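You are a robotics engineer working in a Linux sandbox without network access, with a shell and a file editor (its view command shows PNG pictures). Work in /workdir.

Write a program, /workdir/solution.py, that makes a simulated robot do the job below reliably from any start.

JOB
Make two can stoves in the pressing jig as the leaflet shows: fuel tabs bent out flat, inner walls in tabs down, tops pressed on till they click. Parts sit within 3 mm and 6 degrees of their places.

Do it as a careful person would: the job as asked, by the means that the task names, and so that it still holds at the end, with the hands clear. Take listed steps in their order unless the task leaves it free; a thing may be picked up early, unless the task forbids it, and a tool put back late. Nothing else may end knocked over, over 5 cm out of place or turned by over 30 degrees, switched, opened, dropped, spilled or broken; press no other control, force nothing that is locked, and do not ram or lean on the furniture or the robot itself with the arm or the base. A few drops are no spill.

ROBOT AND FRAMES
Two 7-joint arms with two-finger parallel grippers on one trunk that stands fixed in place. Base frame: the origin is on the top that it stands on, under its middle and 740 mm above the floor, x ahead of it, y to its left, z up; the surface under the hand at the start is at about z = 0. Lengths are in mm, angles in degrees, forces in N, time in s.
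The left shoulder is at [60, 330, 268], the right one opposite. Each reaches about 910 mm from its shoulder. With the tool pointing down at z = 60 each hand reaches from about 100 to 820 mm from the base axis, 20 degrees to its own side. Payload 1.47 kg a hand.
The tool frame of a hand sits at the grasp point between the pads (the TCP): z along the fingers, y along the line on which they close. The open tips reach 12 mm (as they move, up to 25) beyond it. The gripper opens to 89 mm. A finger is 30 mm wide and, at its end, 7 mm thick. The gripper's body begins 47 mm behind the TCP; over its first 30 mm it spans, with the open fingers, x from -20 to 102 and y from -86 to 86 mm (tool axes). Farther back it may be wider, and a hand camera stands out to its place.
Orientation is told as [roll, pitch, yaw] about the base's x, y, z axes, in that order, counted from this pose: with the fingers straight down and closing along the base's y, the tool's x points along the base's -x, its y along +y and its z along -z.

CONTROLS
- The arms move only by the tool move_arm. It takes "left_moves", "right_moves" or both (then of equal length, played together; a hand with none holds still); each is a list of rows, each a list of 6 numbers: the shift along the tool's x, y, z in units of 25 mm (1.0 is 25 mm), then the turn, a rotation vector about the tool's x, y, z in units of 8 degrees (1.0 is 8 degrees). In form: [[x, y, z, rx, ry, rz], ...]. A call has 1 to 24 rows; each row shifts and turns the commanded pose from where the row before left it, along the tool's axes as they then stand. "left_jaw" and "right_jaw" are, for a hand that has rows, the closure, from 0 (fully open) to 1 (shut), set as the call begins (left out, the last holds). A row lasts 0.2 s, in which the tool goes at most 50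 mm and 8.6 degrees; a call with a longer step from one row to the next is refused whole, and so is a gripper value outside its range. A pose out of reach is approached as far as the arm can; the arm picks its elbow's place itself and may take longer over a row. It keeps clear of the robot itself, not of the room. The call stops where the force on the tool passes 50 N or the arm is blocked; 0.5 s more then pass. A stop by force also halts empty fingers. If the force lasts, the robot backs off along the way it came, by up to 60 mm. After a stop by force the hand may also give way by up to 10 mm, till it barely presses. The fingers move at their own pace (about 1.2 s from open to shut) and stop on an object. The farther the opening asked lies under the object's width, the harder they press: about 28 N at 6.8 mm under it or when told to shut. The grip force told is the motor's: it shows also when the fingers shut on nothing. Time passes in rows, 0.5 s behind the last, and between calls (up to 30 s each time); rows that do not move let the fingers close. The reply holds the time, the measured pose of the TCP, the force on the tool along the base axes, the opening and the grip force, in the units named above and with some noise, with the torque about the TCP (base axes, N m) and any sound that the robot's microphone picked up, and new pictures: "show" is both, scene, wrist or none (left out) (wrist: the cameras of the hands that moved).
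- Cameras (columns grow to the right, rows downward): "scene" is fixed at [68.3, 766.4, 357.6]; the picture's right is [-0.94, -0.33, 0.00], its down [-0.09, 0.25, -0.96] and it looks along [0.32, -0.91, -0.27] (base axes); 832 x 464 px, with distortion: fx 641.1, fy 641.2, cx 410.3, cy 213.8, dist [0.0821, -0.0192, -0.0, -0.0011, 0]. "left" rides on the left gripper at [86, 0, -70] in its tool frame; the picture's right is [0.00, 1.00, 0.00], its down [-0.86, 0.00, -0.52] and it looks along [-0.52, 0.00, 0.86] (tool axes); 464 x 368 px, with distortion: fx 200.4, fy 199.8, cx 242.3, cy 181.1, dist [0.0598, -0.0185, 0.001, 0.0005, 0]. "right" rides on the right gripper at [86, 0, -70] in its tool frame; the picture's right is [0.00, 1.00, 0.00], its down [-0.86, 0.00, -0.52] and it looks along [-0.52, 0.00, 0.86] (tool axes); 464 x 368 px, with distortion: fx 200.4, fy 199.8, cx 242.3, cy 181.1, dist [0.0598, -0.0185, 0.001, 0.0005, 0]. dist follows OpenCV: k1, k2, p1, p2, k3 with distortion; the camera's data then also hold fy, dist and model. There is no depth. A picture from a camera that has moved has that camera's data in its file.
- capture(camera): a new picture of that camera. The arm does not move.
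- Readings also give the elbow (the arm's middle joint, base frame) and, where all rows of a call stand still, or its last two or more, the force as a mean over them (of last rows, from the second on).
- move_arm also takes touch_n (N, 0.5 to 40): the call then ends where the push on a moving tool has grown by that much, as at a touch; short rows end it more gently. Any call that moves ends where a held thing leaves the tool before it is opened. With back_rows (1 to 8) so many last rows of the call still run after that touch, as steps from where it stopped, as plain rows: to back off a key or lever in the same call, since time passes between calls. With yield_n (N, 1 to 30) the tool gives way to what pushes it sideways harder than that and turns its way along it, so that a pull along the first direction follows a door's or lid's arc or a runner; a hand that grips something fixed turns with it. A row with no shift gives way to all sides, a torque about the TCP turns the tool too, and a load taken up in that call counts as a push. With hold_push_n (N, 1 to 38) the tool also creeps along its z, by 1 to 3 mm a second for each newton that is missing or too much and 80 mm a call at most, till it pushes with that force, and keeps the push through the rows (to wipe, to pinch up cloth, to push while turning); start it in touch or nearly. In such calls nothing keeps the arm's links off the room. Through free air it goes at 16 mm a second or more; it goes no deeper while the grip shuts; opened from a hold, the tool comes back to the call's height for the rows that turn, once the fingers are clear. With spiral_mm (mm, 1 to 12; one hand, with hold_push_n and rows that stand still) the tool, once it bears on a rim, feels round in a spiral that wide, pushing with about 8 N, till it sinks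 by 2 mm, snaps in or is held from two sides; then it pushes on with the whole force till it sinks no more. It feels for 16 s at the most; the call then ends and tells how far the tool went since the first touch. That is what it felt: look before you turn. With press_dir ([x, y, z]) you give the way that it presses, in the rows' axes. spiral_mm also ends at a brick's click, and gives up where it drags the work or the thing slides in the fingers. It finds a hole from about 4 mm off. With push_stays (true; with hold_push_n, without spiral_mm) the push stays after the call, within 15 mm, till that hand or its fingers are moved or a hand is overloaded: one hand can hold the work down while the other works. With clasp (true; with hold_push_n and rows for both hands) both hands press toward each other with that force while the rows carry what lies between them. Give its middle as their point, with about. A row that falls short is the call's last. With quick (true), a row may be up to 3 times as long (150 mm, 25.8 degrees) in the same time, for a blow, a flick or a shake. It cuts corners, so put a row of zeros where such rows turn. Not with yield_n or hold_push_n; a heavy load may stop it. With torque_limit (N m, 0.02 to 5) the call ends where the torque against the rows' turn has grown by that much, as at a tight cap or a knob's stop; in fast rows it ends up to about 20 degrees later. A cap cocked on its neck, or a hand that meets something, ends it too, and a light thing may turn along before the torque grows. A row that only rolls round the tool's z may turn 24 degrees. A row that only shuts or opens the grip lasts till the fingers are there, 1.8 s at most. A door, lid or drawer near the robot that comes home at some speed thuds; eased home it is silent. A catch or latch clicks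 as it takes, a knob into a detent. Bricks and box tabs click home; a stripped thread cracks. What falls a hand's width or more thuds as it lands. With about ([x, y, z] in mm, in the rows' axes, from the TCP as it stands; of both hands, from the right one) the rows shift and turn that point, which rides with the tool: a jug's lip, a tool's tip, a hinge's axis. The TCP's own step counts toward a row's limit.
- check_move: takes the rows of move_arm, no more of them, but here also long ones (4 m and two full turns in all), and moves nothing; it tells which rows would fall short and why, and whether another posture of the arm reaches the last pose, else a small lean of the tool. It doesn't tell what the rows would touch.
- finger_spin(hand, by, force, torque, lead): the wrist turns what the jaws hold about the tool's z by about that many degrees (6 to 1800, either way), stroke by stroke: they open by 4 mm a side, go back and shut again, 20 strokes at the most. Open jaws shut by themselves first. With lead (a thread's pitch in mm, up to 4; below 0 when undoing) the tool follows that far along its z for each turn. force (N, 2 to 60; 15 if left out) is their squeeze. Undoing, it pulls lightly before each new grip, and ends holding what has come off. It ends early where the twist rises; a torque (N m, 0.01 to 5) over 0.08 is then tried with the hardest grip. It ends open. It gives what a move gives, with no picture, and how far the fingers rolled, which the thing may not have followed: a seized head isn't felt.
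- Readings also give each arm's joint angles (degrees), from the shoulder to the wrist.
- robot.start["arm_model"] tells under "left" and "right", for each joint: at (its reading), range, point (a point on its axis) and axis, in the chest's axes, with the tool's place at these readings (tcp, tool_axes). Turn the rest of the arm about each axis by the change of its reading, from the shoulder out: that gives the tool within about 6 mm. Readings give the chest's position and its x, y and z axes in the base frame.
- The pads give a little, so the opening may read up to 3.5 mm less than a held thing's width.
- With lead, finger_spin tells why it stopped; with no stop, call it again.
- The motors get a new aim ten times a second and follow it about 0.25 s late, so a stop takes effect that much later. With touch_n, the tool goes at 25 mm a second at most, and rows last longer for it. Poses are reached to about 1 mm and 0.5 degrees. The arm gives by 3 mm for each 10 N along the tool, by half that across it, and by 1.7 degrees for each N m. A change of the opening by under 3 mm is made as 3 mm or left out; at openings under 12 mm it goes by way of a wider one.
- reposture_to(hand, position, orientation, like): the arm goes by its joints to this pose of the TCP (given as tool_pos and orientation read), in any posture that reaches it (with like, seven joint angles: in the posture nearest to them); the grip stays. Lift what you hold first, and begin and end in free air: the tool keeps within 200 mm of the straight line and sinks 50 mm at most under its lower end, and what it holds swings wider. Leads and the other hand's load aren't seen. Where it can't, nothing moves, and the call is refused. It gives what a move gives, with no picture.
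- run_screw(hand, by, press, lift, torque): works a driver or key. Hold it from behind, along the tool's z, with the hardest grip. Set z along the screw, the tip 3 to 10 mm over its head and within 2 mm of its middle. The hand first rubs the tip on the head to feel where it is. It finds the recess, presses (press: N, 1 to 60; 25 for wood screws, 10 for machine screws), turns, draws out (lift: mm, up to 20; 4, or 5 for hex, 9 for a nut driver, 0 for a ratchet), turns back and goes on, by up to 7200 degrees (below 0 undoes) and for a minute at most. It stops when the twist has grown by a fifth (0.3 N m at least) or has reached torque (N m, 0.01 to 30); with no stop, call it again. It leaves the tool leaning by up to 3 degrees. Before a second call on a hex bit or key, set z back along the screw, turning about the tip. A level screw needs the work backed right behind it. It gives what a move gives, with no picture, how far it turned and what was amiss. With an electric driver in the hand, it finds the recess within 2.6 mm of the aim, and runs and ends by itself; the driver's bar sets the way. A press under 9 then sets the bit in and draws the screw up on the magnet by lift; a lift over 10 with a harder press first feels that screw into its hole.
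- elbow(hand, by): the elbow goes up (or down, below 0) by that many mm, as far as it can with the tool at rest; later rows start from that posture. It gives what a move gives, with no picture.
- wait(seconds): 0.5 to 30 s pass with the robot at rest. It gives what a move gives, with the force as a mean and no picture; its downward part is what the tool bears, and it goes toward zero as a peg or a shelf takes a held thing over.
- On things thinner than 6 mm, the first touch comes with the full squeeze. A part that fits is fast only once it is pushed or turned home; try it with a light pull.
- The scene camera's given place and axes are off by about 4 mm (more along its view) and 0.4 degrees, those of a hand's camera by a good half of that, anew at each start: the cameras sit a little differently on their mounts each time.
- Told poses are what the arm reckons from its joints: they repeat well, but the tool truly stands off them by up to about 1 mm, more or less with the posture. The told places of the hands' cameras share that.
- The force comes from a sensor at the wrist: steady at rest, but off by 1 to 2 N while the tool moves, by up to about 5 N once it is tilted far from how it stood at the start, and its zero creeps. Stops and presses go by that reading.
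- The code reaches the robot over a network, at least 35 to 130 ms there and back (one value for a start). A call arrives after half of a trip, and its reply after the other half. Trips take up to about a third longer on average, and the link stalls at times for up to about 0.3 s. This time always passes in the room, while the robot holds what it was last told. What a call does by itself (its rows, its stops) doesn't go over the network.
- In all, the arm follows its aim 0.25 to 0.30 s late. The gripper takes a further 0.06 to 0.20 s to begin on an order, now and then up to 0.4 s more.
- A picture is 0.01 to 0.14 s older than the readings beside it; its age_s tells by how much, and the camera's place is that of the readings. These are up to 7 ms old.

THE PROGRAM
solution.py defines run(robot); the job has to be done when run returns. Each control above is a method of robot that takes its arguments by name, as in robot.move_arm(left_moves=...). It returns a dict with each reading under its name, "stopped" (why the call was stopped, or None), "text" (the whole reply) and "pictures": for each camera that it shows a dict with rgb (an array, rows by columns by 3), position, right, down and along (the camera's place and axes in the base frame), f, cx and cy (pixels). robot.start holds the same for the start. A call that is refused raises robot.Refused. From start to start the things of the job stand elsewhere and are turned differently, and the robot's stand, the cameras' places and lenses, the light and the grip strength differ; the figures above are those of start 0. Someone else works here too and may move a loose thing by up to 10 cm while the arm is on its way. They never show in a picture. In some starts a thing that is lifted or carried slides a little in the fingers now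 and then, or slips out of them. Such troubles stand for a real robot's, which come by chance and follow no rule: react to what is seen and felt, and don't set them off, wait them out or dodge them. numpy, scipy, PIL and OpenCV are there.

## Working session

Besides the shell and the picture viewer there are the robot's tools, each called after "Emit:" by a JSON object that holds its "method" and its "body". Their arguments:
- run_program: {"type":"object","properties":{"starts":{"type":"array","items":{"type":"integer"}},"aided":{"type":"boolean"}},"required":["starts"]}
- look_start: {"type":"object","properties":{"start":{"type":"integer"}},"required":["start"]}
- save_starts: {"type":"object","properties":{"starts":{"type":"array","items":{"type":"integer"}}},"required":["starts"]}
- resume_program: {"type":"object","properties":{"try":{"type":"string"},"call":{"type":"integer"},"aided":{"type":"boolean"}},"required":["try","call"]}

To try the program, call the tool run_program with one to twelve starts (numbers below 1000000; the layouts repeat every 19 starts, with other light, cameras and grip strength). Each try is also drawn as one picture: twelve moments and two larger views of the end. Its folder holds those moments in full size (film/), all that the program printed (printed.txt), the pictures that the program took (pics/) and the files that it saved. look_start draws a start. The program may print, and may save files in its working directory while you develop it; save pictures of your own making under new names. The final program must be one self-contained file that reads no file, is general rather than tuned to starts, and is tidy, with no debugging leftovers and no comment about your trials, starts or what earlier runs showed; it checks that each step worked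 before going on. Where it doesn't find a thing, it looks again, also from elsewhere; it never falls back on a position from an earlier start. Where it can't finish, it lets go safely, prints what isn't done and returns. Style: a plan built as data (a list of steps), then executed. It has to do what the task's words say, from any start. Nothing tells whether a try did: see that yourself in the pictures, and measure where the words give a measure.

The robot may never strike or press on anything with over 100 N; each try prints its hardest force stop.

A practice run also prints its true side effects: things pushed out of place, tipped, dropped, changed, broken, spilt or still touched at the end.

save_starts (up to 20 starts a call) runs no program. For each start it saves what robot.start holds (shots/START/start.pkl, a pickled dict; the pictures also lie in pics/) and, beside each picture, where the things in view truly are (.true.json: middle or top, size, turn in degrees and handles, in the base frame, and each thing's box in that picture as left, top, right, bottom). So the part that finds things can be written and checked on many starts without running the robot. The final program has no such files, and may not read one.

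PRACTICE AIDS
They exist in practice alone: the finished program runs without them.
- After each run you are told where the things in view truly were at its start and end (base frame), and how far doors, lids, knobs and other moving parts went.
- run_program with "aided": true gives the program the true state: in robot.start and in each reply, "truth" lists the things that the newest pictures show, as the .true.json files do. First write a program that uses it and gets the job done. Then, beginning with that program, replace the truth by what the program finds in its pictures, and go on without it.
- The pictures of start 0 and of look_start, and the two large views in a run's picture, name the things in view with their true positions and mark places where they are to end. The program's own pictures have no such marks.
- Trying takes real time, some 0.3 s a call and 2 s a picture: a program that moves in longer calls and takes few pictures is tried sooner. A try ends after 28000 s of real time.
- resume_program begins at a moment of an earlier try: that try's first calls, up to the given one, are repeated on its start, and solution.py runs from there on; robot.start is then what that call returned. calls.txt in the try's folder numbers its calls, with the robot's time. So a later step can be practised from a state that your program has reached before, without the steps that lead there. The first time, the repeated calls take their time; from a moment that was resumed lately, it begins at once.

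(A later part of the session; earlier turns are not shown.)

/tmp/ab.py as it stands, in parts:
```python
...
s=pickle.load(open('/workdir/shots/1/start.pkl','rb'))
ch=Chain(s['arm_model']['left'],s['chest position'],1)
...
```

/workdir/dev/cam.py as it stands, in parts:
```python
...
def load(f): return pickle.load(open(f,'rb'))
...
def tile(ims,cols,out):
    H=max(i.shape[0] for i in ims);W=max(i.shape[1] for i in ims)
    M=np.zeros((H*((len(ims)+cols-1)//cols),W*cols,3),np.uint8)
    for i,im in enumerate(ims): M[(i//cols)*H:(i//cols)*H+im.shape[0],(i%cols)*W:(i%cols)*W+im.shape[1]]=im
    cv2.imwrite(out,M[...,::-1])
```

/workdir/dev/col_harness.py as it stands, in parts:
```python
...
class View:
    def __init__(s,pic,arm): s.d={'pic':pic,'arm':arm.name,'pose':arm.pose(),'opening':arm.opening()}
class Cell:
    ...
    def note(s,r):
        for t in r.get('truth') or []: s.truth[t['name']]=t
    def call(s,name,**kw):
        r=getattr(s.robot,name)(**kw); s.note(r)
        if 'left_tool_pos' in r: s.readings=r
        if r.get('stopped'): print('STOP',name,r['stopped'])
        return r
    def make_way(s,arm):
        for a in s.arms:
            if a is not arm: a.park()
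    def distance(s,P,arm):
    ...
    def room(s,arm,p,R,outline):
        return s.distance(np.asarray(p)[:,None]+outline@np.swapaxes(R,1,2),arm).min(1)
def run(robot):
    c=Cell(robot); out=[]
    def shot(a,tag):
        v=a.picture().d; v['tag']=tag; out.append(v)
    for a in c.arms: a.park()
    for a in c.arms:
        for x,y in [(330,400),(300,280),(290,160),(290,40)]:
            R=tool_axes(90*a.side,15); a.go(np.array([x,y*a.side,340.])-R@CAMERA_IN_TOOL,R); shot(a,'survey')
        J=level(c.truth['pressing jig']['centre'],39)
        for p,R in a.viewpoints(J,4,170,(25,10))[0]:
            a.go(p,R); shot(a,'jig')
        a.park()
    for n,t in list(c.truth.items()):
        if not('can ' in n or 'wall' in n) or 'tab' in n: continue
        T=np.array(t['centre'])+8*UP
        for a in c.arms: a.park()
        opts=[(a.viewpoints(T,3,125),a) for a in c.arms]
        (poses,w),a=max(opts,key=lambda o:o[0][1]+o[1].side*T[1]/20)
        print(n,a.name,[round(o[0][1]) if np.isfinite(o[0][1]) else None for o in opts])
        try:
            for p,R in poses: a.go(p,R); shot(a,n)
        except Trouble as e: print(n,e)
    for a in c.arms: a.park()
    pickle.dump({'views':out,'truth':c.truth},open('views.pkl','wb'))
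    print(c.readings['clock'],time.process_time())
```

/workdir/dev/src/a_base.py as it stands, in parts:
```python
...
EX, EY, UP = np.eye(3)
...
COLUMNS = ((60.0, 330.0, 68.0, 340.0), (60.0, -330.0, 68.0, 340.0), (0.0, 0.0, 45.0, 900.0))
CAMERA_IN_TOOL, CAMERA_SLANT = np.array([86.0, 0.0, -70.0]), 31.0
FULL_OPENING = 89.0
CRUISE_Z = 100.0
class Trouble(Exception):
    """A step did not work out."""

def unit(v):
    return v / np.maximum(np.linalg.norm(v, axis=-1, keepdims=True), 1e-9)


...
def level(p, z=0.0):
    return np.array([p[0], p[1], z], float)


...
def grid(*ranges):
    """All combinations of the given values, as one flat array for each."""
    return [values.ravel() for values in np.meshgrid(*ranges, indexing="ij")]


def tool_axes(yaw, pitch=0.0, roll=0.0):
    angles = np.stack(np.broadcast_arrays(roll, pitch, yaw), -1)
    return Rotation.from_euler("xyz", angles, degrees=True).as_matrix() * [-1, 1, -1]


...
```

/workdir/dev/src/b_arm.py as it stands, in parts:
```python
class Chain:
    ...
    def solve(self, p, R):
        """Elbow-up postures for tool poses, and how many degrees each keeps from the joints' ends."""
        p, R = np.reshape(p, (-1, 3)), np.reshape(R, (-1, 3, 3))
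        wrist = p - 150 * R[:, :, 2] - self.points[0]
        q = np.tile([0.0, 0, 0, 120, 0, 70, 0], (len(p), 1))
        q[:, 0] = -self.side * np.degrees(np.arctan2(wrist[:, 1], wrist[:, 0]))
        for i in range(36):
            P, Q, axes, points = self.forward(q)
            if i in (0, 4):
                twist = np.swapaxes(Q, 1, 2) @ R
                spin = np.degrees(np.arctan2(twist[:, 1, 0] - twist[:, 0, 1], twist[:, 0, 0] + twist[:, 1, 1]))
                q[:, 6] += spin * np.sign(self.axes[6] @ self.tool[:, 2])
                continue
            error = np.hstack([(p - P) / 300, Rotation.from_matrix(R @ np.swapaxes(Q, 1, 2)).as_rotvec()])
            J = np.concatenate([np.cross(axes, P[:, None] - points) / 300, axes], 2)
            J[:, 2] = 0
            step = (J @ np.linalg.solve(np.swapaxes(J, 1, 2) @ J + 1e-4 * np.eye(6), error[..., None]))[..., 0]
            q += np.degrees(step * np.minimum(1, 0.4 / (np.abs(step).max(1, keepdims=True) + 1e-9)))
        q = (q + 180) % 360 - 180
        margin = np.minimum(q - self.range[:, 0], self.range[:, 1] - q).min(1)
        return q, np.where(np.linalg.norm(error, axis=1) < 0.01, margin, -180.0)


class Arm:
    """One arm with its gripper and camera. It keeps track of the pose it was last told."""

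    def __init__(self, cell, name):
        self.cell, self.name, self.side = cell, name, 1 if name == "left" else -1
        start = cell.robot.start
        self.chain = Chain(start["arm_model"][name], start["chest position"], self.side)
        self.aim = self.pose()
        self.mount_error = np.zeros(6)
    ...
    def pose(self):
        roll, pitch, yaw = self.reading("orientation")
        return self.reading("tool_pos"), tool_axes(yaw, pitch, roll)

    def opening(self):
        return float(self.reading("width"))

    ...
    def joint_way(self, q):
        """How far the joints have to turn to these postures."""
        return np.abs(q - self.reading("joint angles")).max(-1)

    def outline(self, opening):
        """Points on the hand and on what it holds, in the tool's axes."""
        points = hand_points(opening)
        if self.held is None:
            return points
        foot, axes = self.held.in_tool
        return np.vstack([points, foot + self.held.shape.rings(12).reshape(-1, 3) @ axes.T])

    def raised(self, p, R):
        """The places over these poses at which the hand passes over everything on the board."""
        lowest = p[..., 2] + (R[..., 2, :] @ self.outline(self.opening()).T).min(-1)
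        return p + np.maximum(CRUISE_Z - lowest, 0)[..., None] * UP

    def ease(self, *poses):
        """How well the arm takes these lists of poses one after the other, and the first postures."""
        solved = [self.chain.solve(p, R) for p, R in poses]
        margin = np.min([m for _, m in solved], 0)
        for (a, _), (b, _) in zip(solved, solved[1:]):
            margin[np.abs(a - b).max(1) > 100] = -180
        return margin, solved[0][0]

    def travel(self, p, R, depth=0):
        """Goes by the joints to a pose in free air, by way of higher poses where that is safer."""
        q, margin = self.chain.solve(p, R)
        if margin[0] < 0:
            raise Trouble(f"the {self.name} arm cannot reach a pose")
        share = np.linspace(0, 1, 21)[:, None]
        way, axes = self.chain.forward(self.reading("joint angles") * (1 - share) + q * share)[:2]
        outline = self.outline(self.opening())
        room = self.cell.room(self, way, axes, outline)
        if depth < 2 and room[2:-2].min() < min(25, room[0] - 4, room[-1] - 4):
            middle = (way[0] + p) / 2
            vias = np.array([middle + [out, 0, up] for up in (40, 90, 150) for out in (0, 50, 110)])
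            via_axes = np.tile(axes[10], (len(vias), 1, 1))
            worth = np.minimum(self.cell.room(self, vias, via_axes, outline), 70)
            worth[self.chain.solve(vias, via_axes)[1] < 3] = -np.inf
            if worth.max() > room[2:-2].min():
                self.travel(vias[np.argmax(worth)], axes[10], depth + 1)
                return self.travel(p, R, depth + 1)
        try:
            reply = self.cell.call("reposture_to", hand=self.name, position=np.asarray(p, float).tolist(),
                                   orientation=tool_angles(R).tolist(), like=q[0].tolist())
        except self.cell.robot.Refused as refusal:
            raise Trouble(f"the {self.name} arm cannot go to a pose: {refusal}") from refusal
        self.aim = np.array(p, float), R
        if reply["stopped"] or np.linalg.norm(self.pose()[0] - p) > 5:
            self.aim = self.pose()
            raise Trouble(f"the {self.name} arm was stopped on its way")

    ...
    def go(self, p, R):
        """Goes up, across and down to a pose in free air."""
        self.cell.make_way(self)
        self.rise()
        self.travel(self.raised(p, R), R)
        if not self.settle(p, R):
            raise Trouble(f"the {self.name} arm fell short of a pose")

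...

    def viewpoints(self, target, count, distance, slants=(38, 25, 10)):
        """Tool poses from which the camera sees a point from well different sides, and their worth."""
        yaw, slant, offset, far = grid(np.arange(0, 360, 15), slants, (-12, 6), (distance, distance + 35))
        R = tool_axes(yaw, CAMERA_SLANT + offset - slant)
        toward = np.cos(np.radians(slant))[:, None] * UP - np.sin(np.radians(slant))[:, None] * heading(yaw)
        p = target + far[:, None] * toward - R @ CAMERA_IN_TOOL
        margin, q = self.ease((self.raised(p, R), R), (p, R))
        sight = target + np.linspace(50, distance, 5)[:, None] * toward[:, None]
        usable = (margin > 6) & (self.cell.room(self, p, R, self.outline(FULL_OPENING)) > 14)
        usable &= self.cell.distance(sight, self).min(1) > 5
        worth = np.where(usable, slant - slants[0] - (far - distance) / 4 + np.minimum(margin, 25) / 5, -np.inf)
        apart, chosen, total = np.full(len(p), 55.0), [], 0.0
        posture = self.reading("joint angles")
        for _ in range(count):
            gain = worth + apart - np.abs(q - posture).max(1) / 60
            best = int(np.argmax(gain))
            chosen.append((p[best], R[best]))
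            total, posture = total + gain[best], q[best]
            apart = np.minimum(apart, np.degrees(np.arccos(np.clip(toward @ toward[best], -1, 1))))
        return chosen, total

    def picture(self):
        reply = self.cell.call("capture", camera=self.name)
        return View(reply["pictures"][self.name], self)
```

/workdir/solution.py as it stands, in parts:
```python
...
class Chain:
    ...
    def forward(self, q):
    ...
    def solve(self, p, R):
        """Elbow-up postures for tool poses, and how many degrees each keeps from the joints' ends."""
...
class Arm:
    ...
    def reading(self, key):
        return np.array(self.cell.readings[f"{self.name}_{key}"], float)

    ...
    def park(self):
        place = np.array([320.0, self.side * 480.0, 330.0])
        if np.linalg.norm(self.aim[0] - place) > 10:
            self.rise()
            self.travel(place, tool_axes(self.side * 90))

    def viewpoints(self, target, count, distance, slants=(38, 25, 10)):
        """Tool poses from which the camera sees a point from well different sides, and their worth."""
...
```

View /workdir/runs/025_start5/film.png

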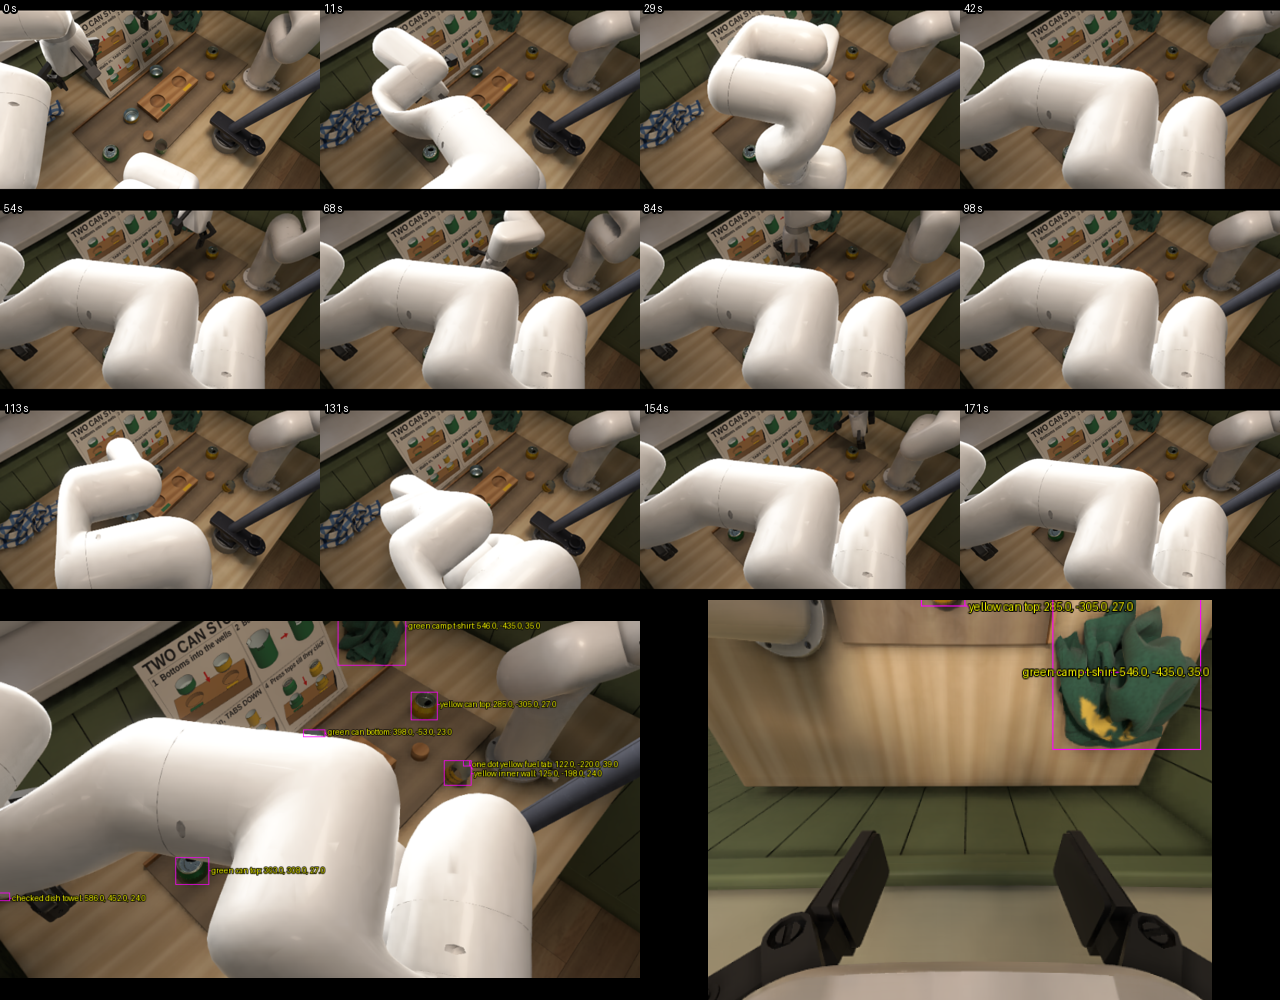

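```bash
cd /workdir/dev && cat > fake.py <<'E'
import pickle, json, numpy as np
class Fake:
    """kinematic stand-in for offline planner tests"""
    class Refused(Exception): pass
    def __init__(s,n,ns):
        s.ns=ns; s.start=pickle.load(open(f'/workdir/shots/{n}/start.pkl','rb')); s.r={k:v for k,v in s.start.items() if k not in('pictures','arm_model')}
        s.ch={h:ns['Chain'](s.start['arm_model'][h],s.start['chest position'],1 if h=='left' else -1) for h in('left','right')}
        t={}
        for c in('scene','left','right'):
            for x in json.load(open(f'/workdir/shots/{n}/pics/000_{c}.true.json'))['things']: t[x['name']]=x
        s.start['truth']=list(t.values()); s.log=[]
    def put(s,h,p,R):
        q,m=s.ch[h].solve(p,R); s.r[h+'_tool_pos']=list(p); s.r[h+'_orientation']=list(s.ns['tool_angles'](R)); s.r[h+'_joint angles']=list(q[0]); s.log.append((h,np.array(p),R,q[0])); return dict(s.r)
    def reposture_to(s,hand,position,orientation,like):
        r,p,y=orientation; return s.put(hand,position,s.ns['tool_axes'](y,p,r))
    def move_arm(s,**kw):
        Rot=s.ns['Rotation']
        for h in('left','right'):
            if h+'_moves' in kw:
                p=np.array(s.r[h+'_tool_pos']); r,pi,y=s.r[h+'_orientation']; R=s.ns['tool_axes'](y,pi,r)
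                for row in kw[h+'_moves']:
                    p=p+R@np.array(row[:3])*25; R=R@Rot.from_rotvec(np.radians(row[3:])*8).as_matrix()
                s.put(h,p,R)
        return dict(s.r)
    def capture(s,camera): return {'pictures':{camera:None}}
E
tail -42 ../runs/025_start5/calls.txt | cut -c1-200 | head -12; cat > /tmp/t.py <<'E'
import sys; sys.path.insert(0,'/workdir/dev')
import numpy as np, fake
ns={}; exec(open('/workdir/solution.py').read(),ns)
for n,names in((5,['green inner wall','yellow inner wall']),(2,['yellow inner wall'])):
    r=fake.Fake(n,ns); c=ns['Cell'](r)
    for a in c.arms: a.park()
    for a in c.arms: print(a.name,a.reading('joint angles').round(),a.chain.forward(a.reading('joint angles')[None])[3][0].round().tolist())
    for nm in names:
        T=np.array(c.truth[nm]['centre'])+[0,0,8]
        for a in c.arms:
            poses,w=a.viewpoints(T,3,125)
            for p,R in poses:
                q,m=a.chain.solve(p,R); pts=a.chain.forward(q)[3][0]
                print(nm,a.name,p.round(),ns['tool_angles'](R).round(),q[0].round(),'elbow',pts[3].round(),'wrist',pts[5].round(),pts[6].round())
E
python3 /tmp/t.py
```

```text
87 110.1 s move_arm
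88 113.2 s reposture_to
89 114.8 s move_arm
90 116.0 s move_arm
91 117.2 s move_arm
92 117.3 s capture
93 118.3 s move_arm
94 124.1 s reposture_to
95 127.4 s reposture_to
96 128.8 s move_arm
97 130.0 s move_arm
98 131.2 s move_arm
left [ -30.  -35.    0.  131.    0.   84. -120.] [[60.0, 330.0, 268.0], [60.0, 330.0, 268.0], [-85.0, 246.0, 508.0], [-48.0, 267.0, 538.0], [254.0, 442.0, 577.0], [254.0, 442.0, 577.0], [320.0, 480.0, 480.0]]
right [ -30.  -35.    0.  131.    0.   84. -120.] [[60.0, -330.0, 268.0], [60.0, -330.0, 268.0], [-85.0, -246.0, 508.0], [-48.0, -268.0, 538.0], [254.0, -442.0, 577.0], [254.0, -442.0, 577.0], [320.0, -480.0, 480.0]]
green inner wall left [143. 212.  95.] [  0. -19. 105.] [ 61. -43.   0. 174.  -5.  68. -11.] elbow [-17. 470. 519.] wrist [131. 199. 353.] [156. 165. 237.]
green inner wall left [145. 185. 123.] [   0.  -19. -165.] [ 39. -53.   0. 174.  16.  70.  47.] elbow [-95. 458. 487.] wrist [161. 247. 373.] [192. 197. 265.]
green inner wall left [164. 178.  62.] [  0.  12. -30.] [  51.  -32.    0.  175.    6.   49. -163.] elbow [-10. 417. 544.] wrist [158. 207. 318.] [191. 162. 208.]
green inner wall right [160. 183.  65.] [ -0.  -1. -15.] [ 79.  23.   0. 116.  -1.  42. -85.] elbow [  90. -170.  517.] wrist [143. 110. 312.] [157. 184. 215.]
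green inner wall right [136. 162.  95.] [   0.  -19. -120.] [ 79.  28.   0. 100.   6.  70.  15.] elbow [  97. -150.  502.] wrist [159. 162. 353.] [161. 205. 237.]
green inner wall right [131. 205.  95.] [  0. -19. 135.] [ 79.  18.   0. 121.  29.  34. 100.] elbow [  88. -192.  530.] wrist [144.  86. 324.] [165. 171. 237.]
yellow inner wall left [ 135. -195.   62.] [ 0. -1. 15.] [ 82.  25.   0. 114.  -1.  42. -82.] elbow [ 83. 162. 513.] wrist [ 122. -121.  309.] [ 132. -196.  212.]
yellow inner wall left [ 101. -212.   92.] [   0.  -19. -150.] [ 81.  21.   0. 117.  29.  40.  89.] elbow [ 85. 180. 524.] wrist [ 132. -106.  326.] [ 144. -187.  234.]
yellow inner wall left [ 125. -225.   92.] [  0. -19. -90.] [ 83.  18.   0. 125.   7.  18. 167.] elbow [ 76. 190. 530.] wrist [108. -75. 302.] [ 125. -176.  234.]
yellow inner wall right [ 124. -203.  120.] [   0.  -19. -105.] [ 67. -47.   0. 171.  -3.  75.  -7.] elbow [  -8. -494.  507.] wrist [ 117. -192.  378.] [ 136. -156.  262.]
yellow inner wall right [ 120. -199.  120.] [   0.  -19. -165.] [ 49. -53.   0. 174.  11.  75.  30.] elbow [ -72. -482.  488.] wrist [ 147. -231.  375.] [ 167. -187.  262.]
yellow inner wall right [ 145. -186.   54.] [ 0. 27. 30.] [  49.  -17.    0.  167.   10.   57. -168.] elbow [  35. -359.  563.] wrist [ 192. -177.  307.] [ 204. -152.  187.]
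left [ -30.  -35.    0.  131.   -0.   84. -120.] [[60.0, 330.0, 268.0], [60.0, 330.0, 268.0], [-85.0, 246.0, 508.0], [-48.0, 268.0, 538.0], [254.0, 442.0, 577.0], [254.0, 442.0, 577.0], [320.0, 480.0, 480.0]]
right [ -30.  -35.    0.  131.    0.   84. -120.] [[60.0, -330.0, 268.0], [60.0, -330.0, 268.0], [-85.0, -246.0, 508.0], [-48.0, -267.0, 538.0], [254.0, -442.0, 577.0], [254.0, -442.0, 577.0], [320.0, -480.0, 480.0]]
yellow inner wall left [ 168. -322.   95.] [  0. -19. 165.] [75. 57.  0. 52. 17. 81. 56.] elbow [132.  65. 383.] wrist [ 223. -272.  343.] [ 215. -335.  237.]
yellow inner wall left [ 214. -364.   88.] [  0.  -6. -60.] [  78.   54.    0.   61.   -2.   59. -161.] elbow [116.  69. 399.] wrist [ 187. -267.  326.] [ 206. -350.  237.]
yellow inner wall left [ 214. -294.   88.] [ 0. -6. 60.] [ 77.  46.   0.  72.  -4.  66. -41.] elbow [114.  88. 433.] wrist [ 187. -242.  339.] [ 206. -308.  237.]
yellow inner wall right [ 189. -330.  123.] [   0.  -19. -165.] [  5. -52.   0. 173.  -3.  78.  -8.] elbow [-138. -349.  490.] wrist [ 195. -317.  381.] [ 236. -318.  265.]
yellow inner wall right [ 189. -326.  123.] [  0. -19. 150.] [-10. -54.   0. 174.   7.  78.  18.] elbow [-143. -295.  483.] wrist [ 188. -352.  380.] [ 231. -351.  265.]
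yellow inner wall right [ 210. -345.   57.] [ -0.  27. -45.] [ -20.  -23.    0.  171.   13.   58. -165.] elbow [  -4. -306.  558.] wrist [ 229. -393.  310.] [ 258. -393.  190.]
```

```bash
cd /workdir/dev && python3 - <<'E'
import cam,pickle,numpy as np
for n in (2,5):
    d=cam.load(f'/workdir/runs/025_start{n}/views.pkl')
    print([(v['arm'][0],v['tag'],np.round(v['pose'][0]).tolist()) for v in d['views'] if 'wall' in v['tag']])
d=cam.load(f'/workdir/runs/025_start2/views.pkl')
cam.tile([v['pic']['rgb'] for v in d['views'] if v['tag'] in('survey',)]+[v['pic']['rgb'] for v in d['views'] if 'wall' in v['tag']]+[v['pic']['rgb'] for v in d['views'] if 'green can b' in v['tag']],4,'/workdir/pics/t.png')
E
```

```text
[('l', 'green inner wall', [209.0, 29.0, 65.0]), ('l', 'green inner wall', [186.0, 50.0, 95.0]), ('l', 'green inner wall', [180.0, 7.0, 94.0]), ('l', 'yellow inner wall', [168.0, -322.0, 96.0])]
[]
```

View /workdir/pics/t.png

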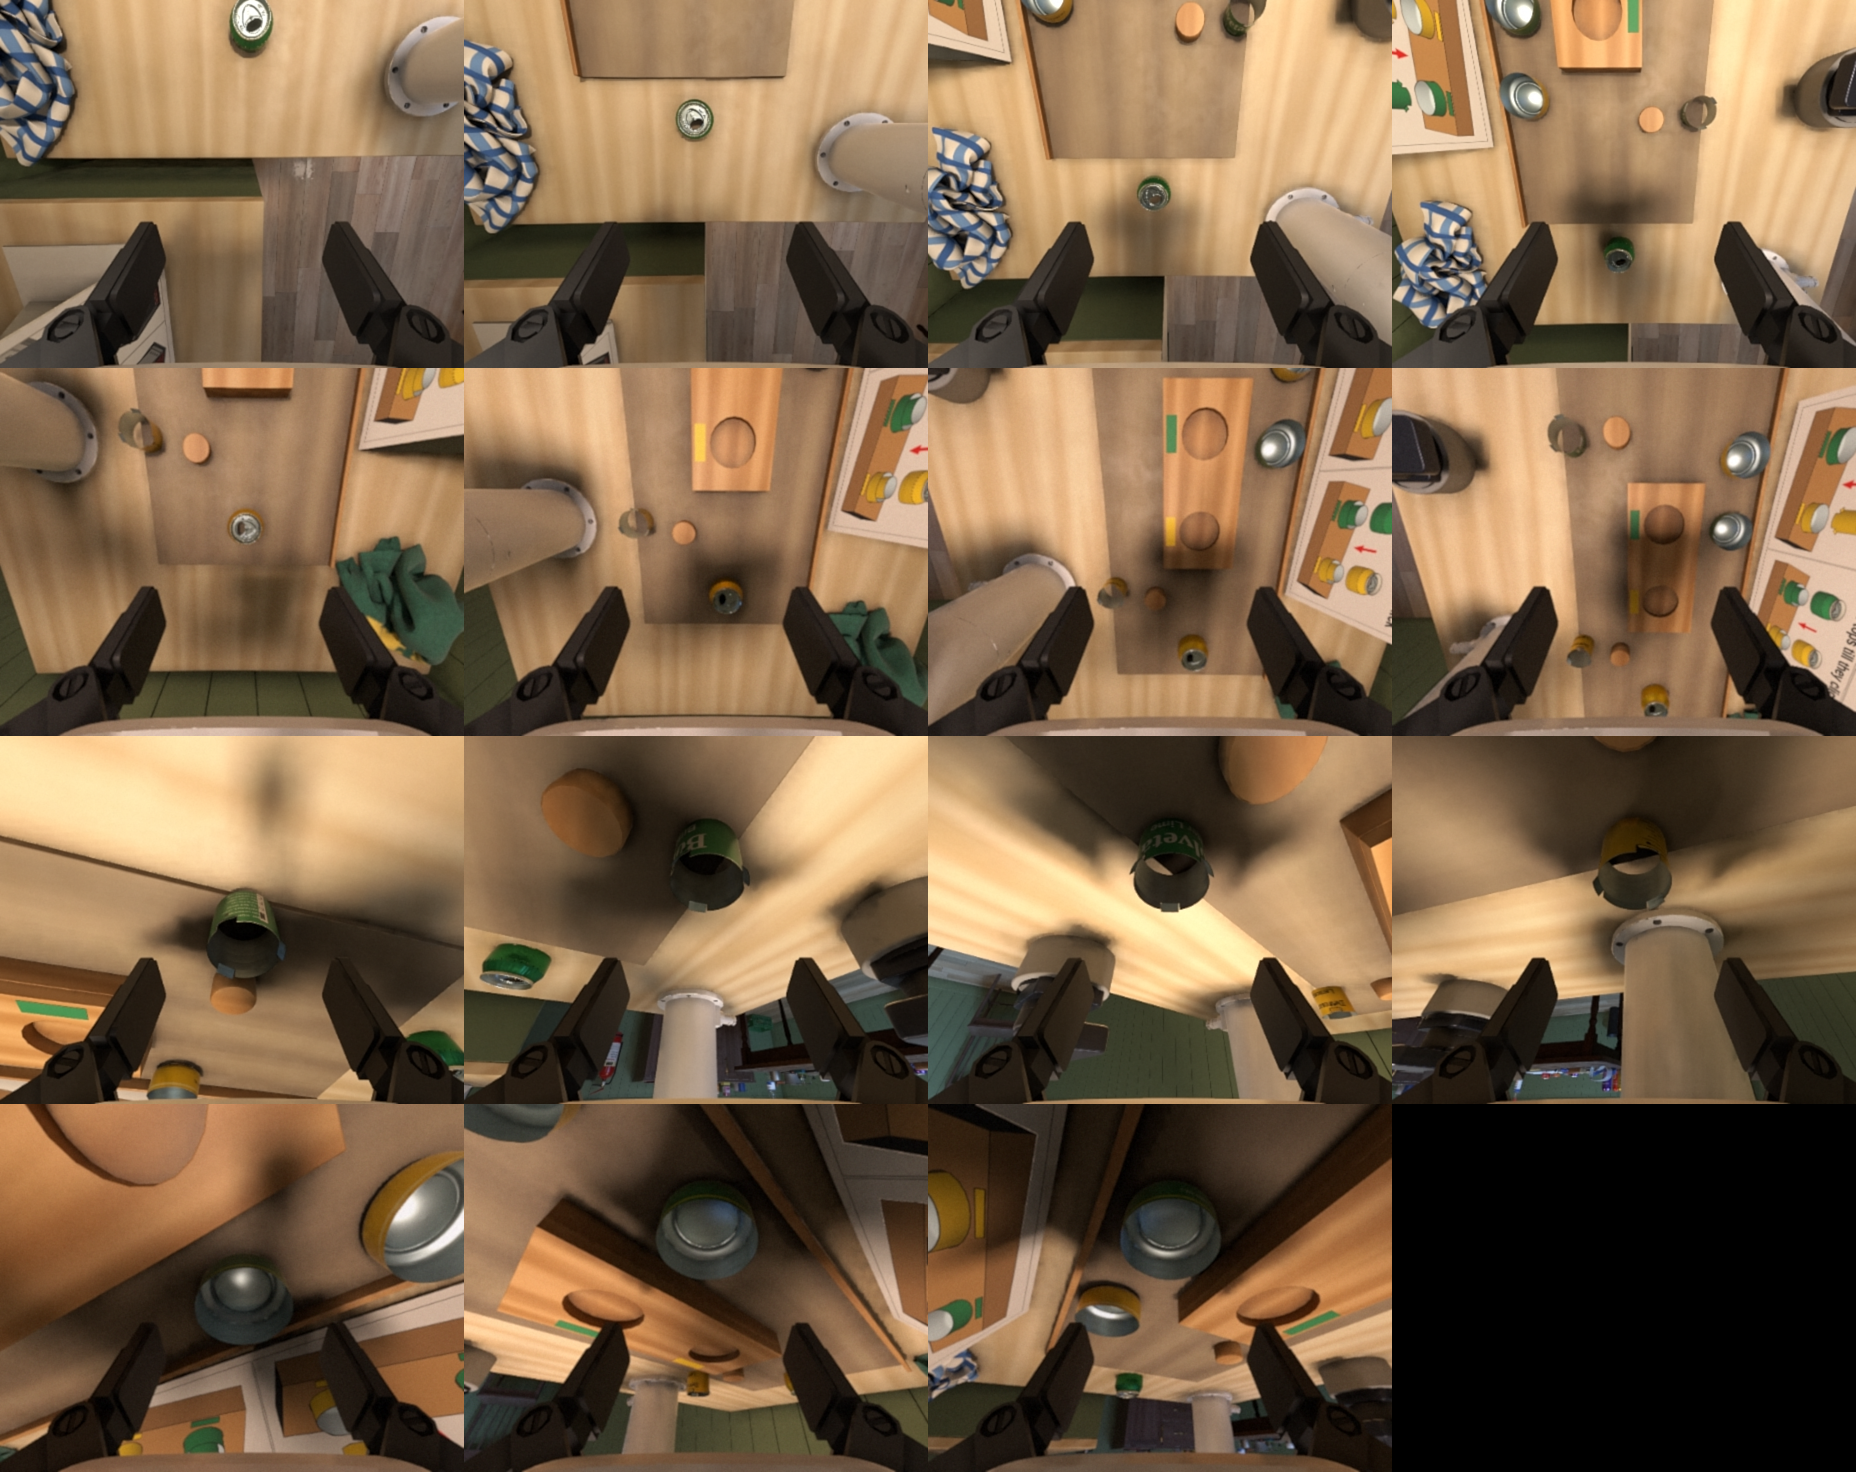

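```bash
cd /workdir/dev
python3 - <<'E'
s=open('src/b_arm.py').read()
old=s[s.index("    def viewpoints(self"):s.index("    def picture(self")]
new='''    def viewpoints(self, target, distance):
        """Tool poses that show a point aslant, and out of the hand's own shadow."""
        yaw, pitch, aside, far = grid(np.arange(0, 360, 20), (5, 20, 40), (-0.75, -0.4, 0, 0.4, 0.75),
                                      (distance, distance + 35))
        R = tool_axes(yaw, pitch)
        ray = unit(np.stack([aside, np.full_like(aside, -0.25), np.ones_like(aside)], -1)) @ CAMERA_AXES.T
        toward = -(R @ ray[..., None])[..., 0]
        p = target + far[:, None] * toward - R @ CAMERA_IN_TOOL
        margin, q = self.ease((self.raised(p, R), R), (p, R))
        sight = target + np.linspace(50, distance, 5)[:, None] * toward[:, None]
        usable = (margin > 6) & (self.cell.room(self, p, R, self.outline(FULL_OPENING)) > 14)
        usable &= self.cell.distance(sight, self).min(1) > 5
        light = np.linalg.norm((p - 100 * R[:, :, 2] - target)[:, :2], axis=1)
        slant = np.degrees(np.arccos(toward[:, 2]))
        worth = np.minimum(light, 140) / 4 - np.abs(slant - 36) - (far - distance) / 4 + np.minimum(margin, 25) / 5
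        return Viewpoints(p[usable], R[usable], q[usable], toward[usable], worth[usable])

    def look_at(self, target, count=3, distance=135, all_round=False):
        """Takes pictures of a point from well different sides; all round, with the hand turned too."""
        self.cell.make_way(self)
        options, views = self.viewpoints(target, distance), []
        apart = np.full(len(options.p), 55.0)
        for _ in range(count + 5):
            if len(views) == count or not np.isfinite(options.worth).any():
                break
            best = int(np.argmax(options.worth + apart - self.joint_way(options.q) / (200 if all_round else 25)))
            try:
                self.go(options.p[best], options.R[best])
            except NoWay:
                options.worth[np.abs(options.q - options.q[best]).max(1) < 25] = -np.inf
                continue
            views.append(self.picture())
            sides = options.R[:, :, 1] if all_round else options.toward
            angles = np.degrees(np.arccos(np.clip(sides @ sides[best], -1, 1)))
            apart = np.minimum(apart, angles * (0.6 if all_round else 1))
        return views

'''
s=s.replace(old,new)
s=s.replace('''raise Trouble(f"the {self.name} arm cannot reach a pose")''','''raise NoWay(f"the {self.name} arm cannot reach a pose")''')
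s=s.replace('''raise Trouble(f"the {self.name} arm cannot go to a pose: {refusal}")''','''raise NoWay(f"the {self.name} arm cannot go to a pose: {refusal}")''')
s=s.replace('''raise Trouble(f"the {self.name} arm fell short of a pose")''','''raise NoWay(f"the {self.name} arm fell short of a pose")''')
s=s.replace('''        return q, np.where(''','''        forearm = points[:, 3, None, :2] + np.linspace(0, 1, 8)[:, None] * (points[:, 5] - points[:, 3])[:, None, :2]
        margin = np.minimum(margin, (np.linalg.norm(forearm, axis=-1).min(1) - FOREARM_ROOM) / 2)
        return q, np.where(''')
s=s.replace('''class Arm:''','''@dataclass
class Viewpoints:
    p: np.ndarray
    R: np.ndarray
    q: np.ndarray
    toward: np.ndarray
    worth: np.ndarray


class Arm:''')
open('src/b_arm.py','w').write(s)
s=open('src/a_base.py').read()
s=s.replace('''CAMERA_IN_TOOL, CAMERA_SLANT = np.array([86.0, 0.0, -70.0]), 31.0
''','''FOREARM_ROOM = 120.0

# A hand camera's place, and its right, down and viewing directions as columns, in the tool's axes.
CAMERA_IN_TOOL = np.array([86.0, 0.0, -70.0])
CAMERA_AXES = np.array([[0.0, -0.856, -0.517], [1.0, 0.0, 0.0], [0.0, -0.517, 0.856]])
''')
s=s.replace('''def unit(v)''','''class NoWay(Trouble):
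    """An arm cannot get to a pose."""


def unit(v)''')
open('src/a_base.py','w').write(s)
s=open('col_harness.py').read()
s=s[:s.index("        J=level(c.truth['pressing jig']['centre'],39)")]+'''        J=level(c.truth['pressing jig']['centre'],39)
        for v in a.look_at(J,4,185,True): v.d['tag']='jig'; out.append(v.d)
        a.park()
    for n in list(c.truth):
        if not('can ' in n or 'wall' in n) or 'tab' in n: continue
        for k in range(2):
            T=np.array(c.truth[n]['centre'])+8*UP
            w=[len(a.viewpoints(T,135).p) for a in c.arms]
            a=c.arms[int(w[1]>w[0])]
            print(n,a.name,w)
            for v in a.look_at(T): v.d['tag']=n; out.append(v.d)
            if np.linalg.norm(np.array(c.truth[n]['centre'])+8*UP-T)<10: break
    for a in c.arms: a.park()
    pickle.dump({'views':out,'truth':c.truth},open('views.pkl','wb'))
    print(c.readings['clock'],time.process_time())
'''
s=s.replace("'opening':arm.opening()}","'opening':arm.opening(),'truth':dict(arm.cell.truth)}")
s=s.replace("[(330,400),(300,280),(290,160),(290,40)]","[(340,400),(290,270),(330,140),(260,20)]")
s=s.replace("        r=getattr(s.robot,name)(**kw); s.note(r)\n","""        try: r=getattr(s.robot,name)(**kw)
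        except s.robot.Refused as e:
            print('REFUSED',np.round(kw.get('position',0)),np.round(kw.get('like',0)),s.readings[kw['hand']+'_joint angles']); raise
        s.note(r)
""")
open('col_harness.py','w').write(s)
E
cat src/a_base.py src/b_arm.py col_harness.py > ../solution.py; cat > /tmp/t.py <<'E'
import sys,os; sys.path.insert(0,'/workdir/dev')
import numpy as np, fake
os.chdir('/tmp')
ns={}; exec(open('/workdir/solution.py').read(),ns)
for n in (2,5):
    r=fake.Fake(n,ns); ns['run'](r)
E
python3 /tmp/t.py
```

```text
green can bottom right [184, 196]
green inner wall right [148, 250]
yellow can bottom right [152, 228]
yellow inner wall right [39, 98]
green can top left [251, 229]
yellow can top right [71, 324]
0.0 6.509515475
green can bottom right [203, 208]
green inner wall right [116, 128]
yellow can bottom right [97, 257]
yellow inner wall left [103, 91]
green can top left [201, 144]
yellow can top right [188, 233]
0.0 12.538621071
```

```bash
cd /workdir/dev && sed -i 's/a=c.arms\[int(w\[1\]>w\[0\])\]/a=c.arms[int(min(w[1],70)-T[1]\/10>min(w[0],70)+T[1]\/10)]/' col_harness.py && cat src/a_base.py src/b_arm.py col_harness.py > ../solution.py
```

```text
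(no output)
```

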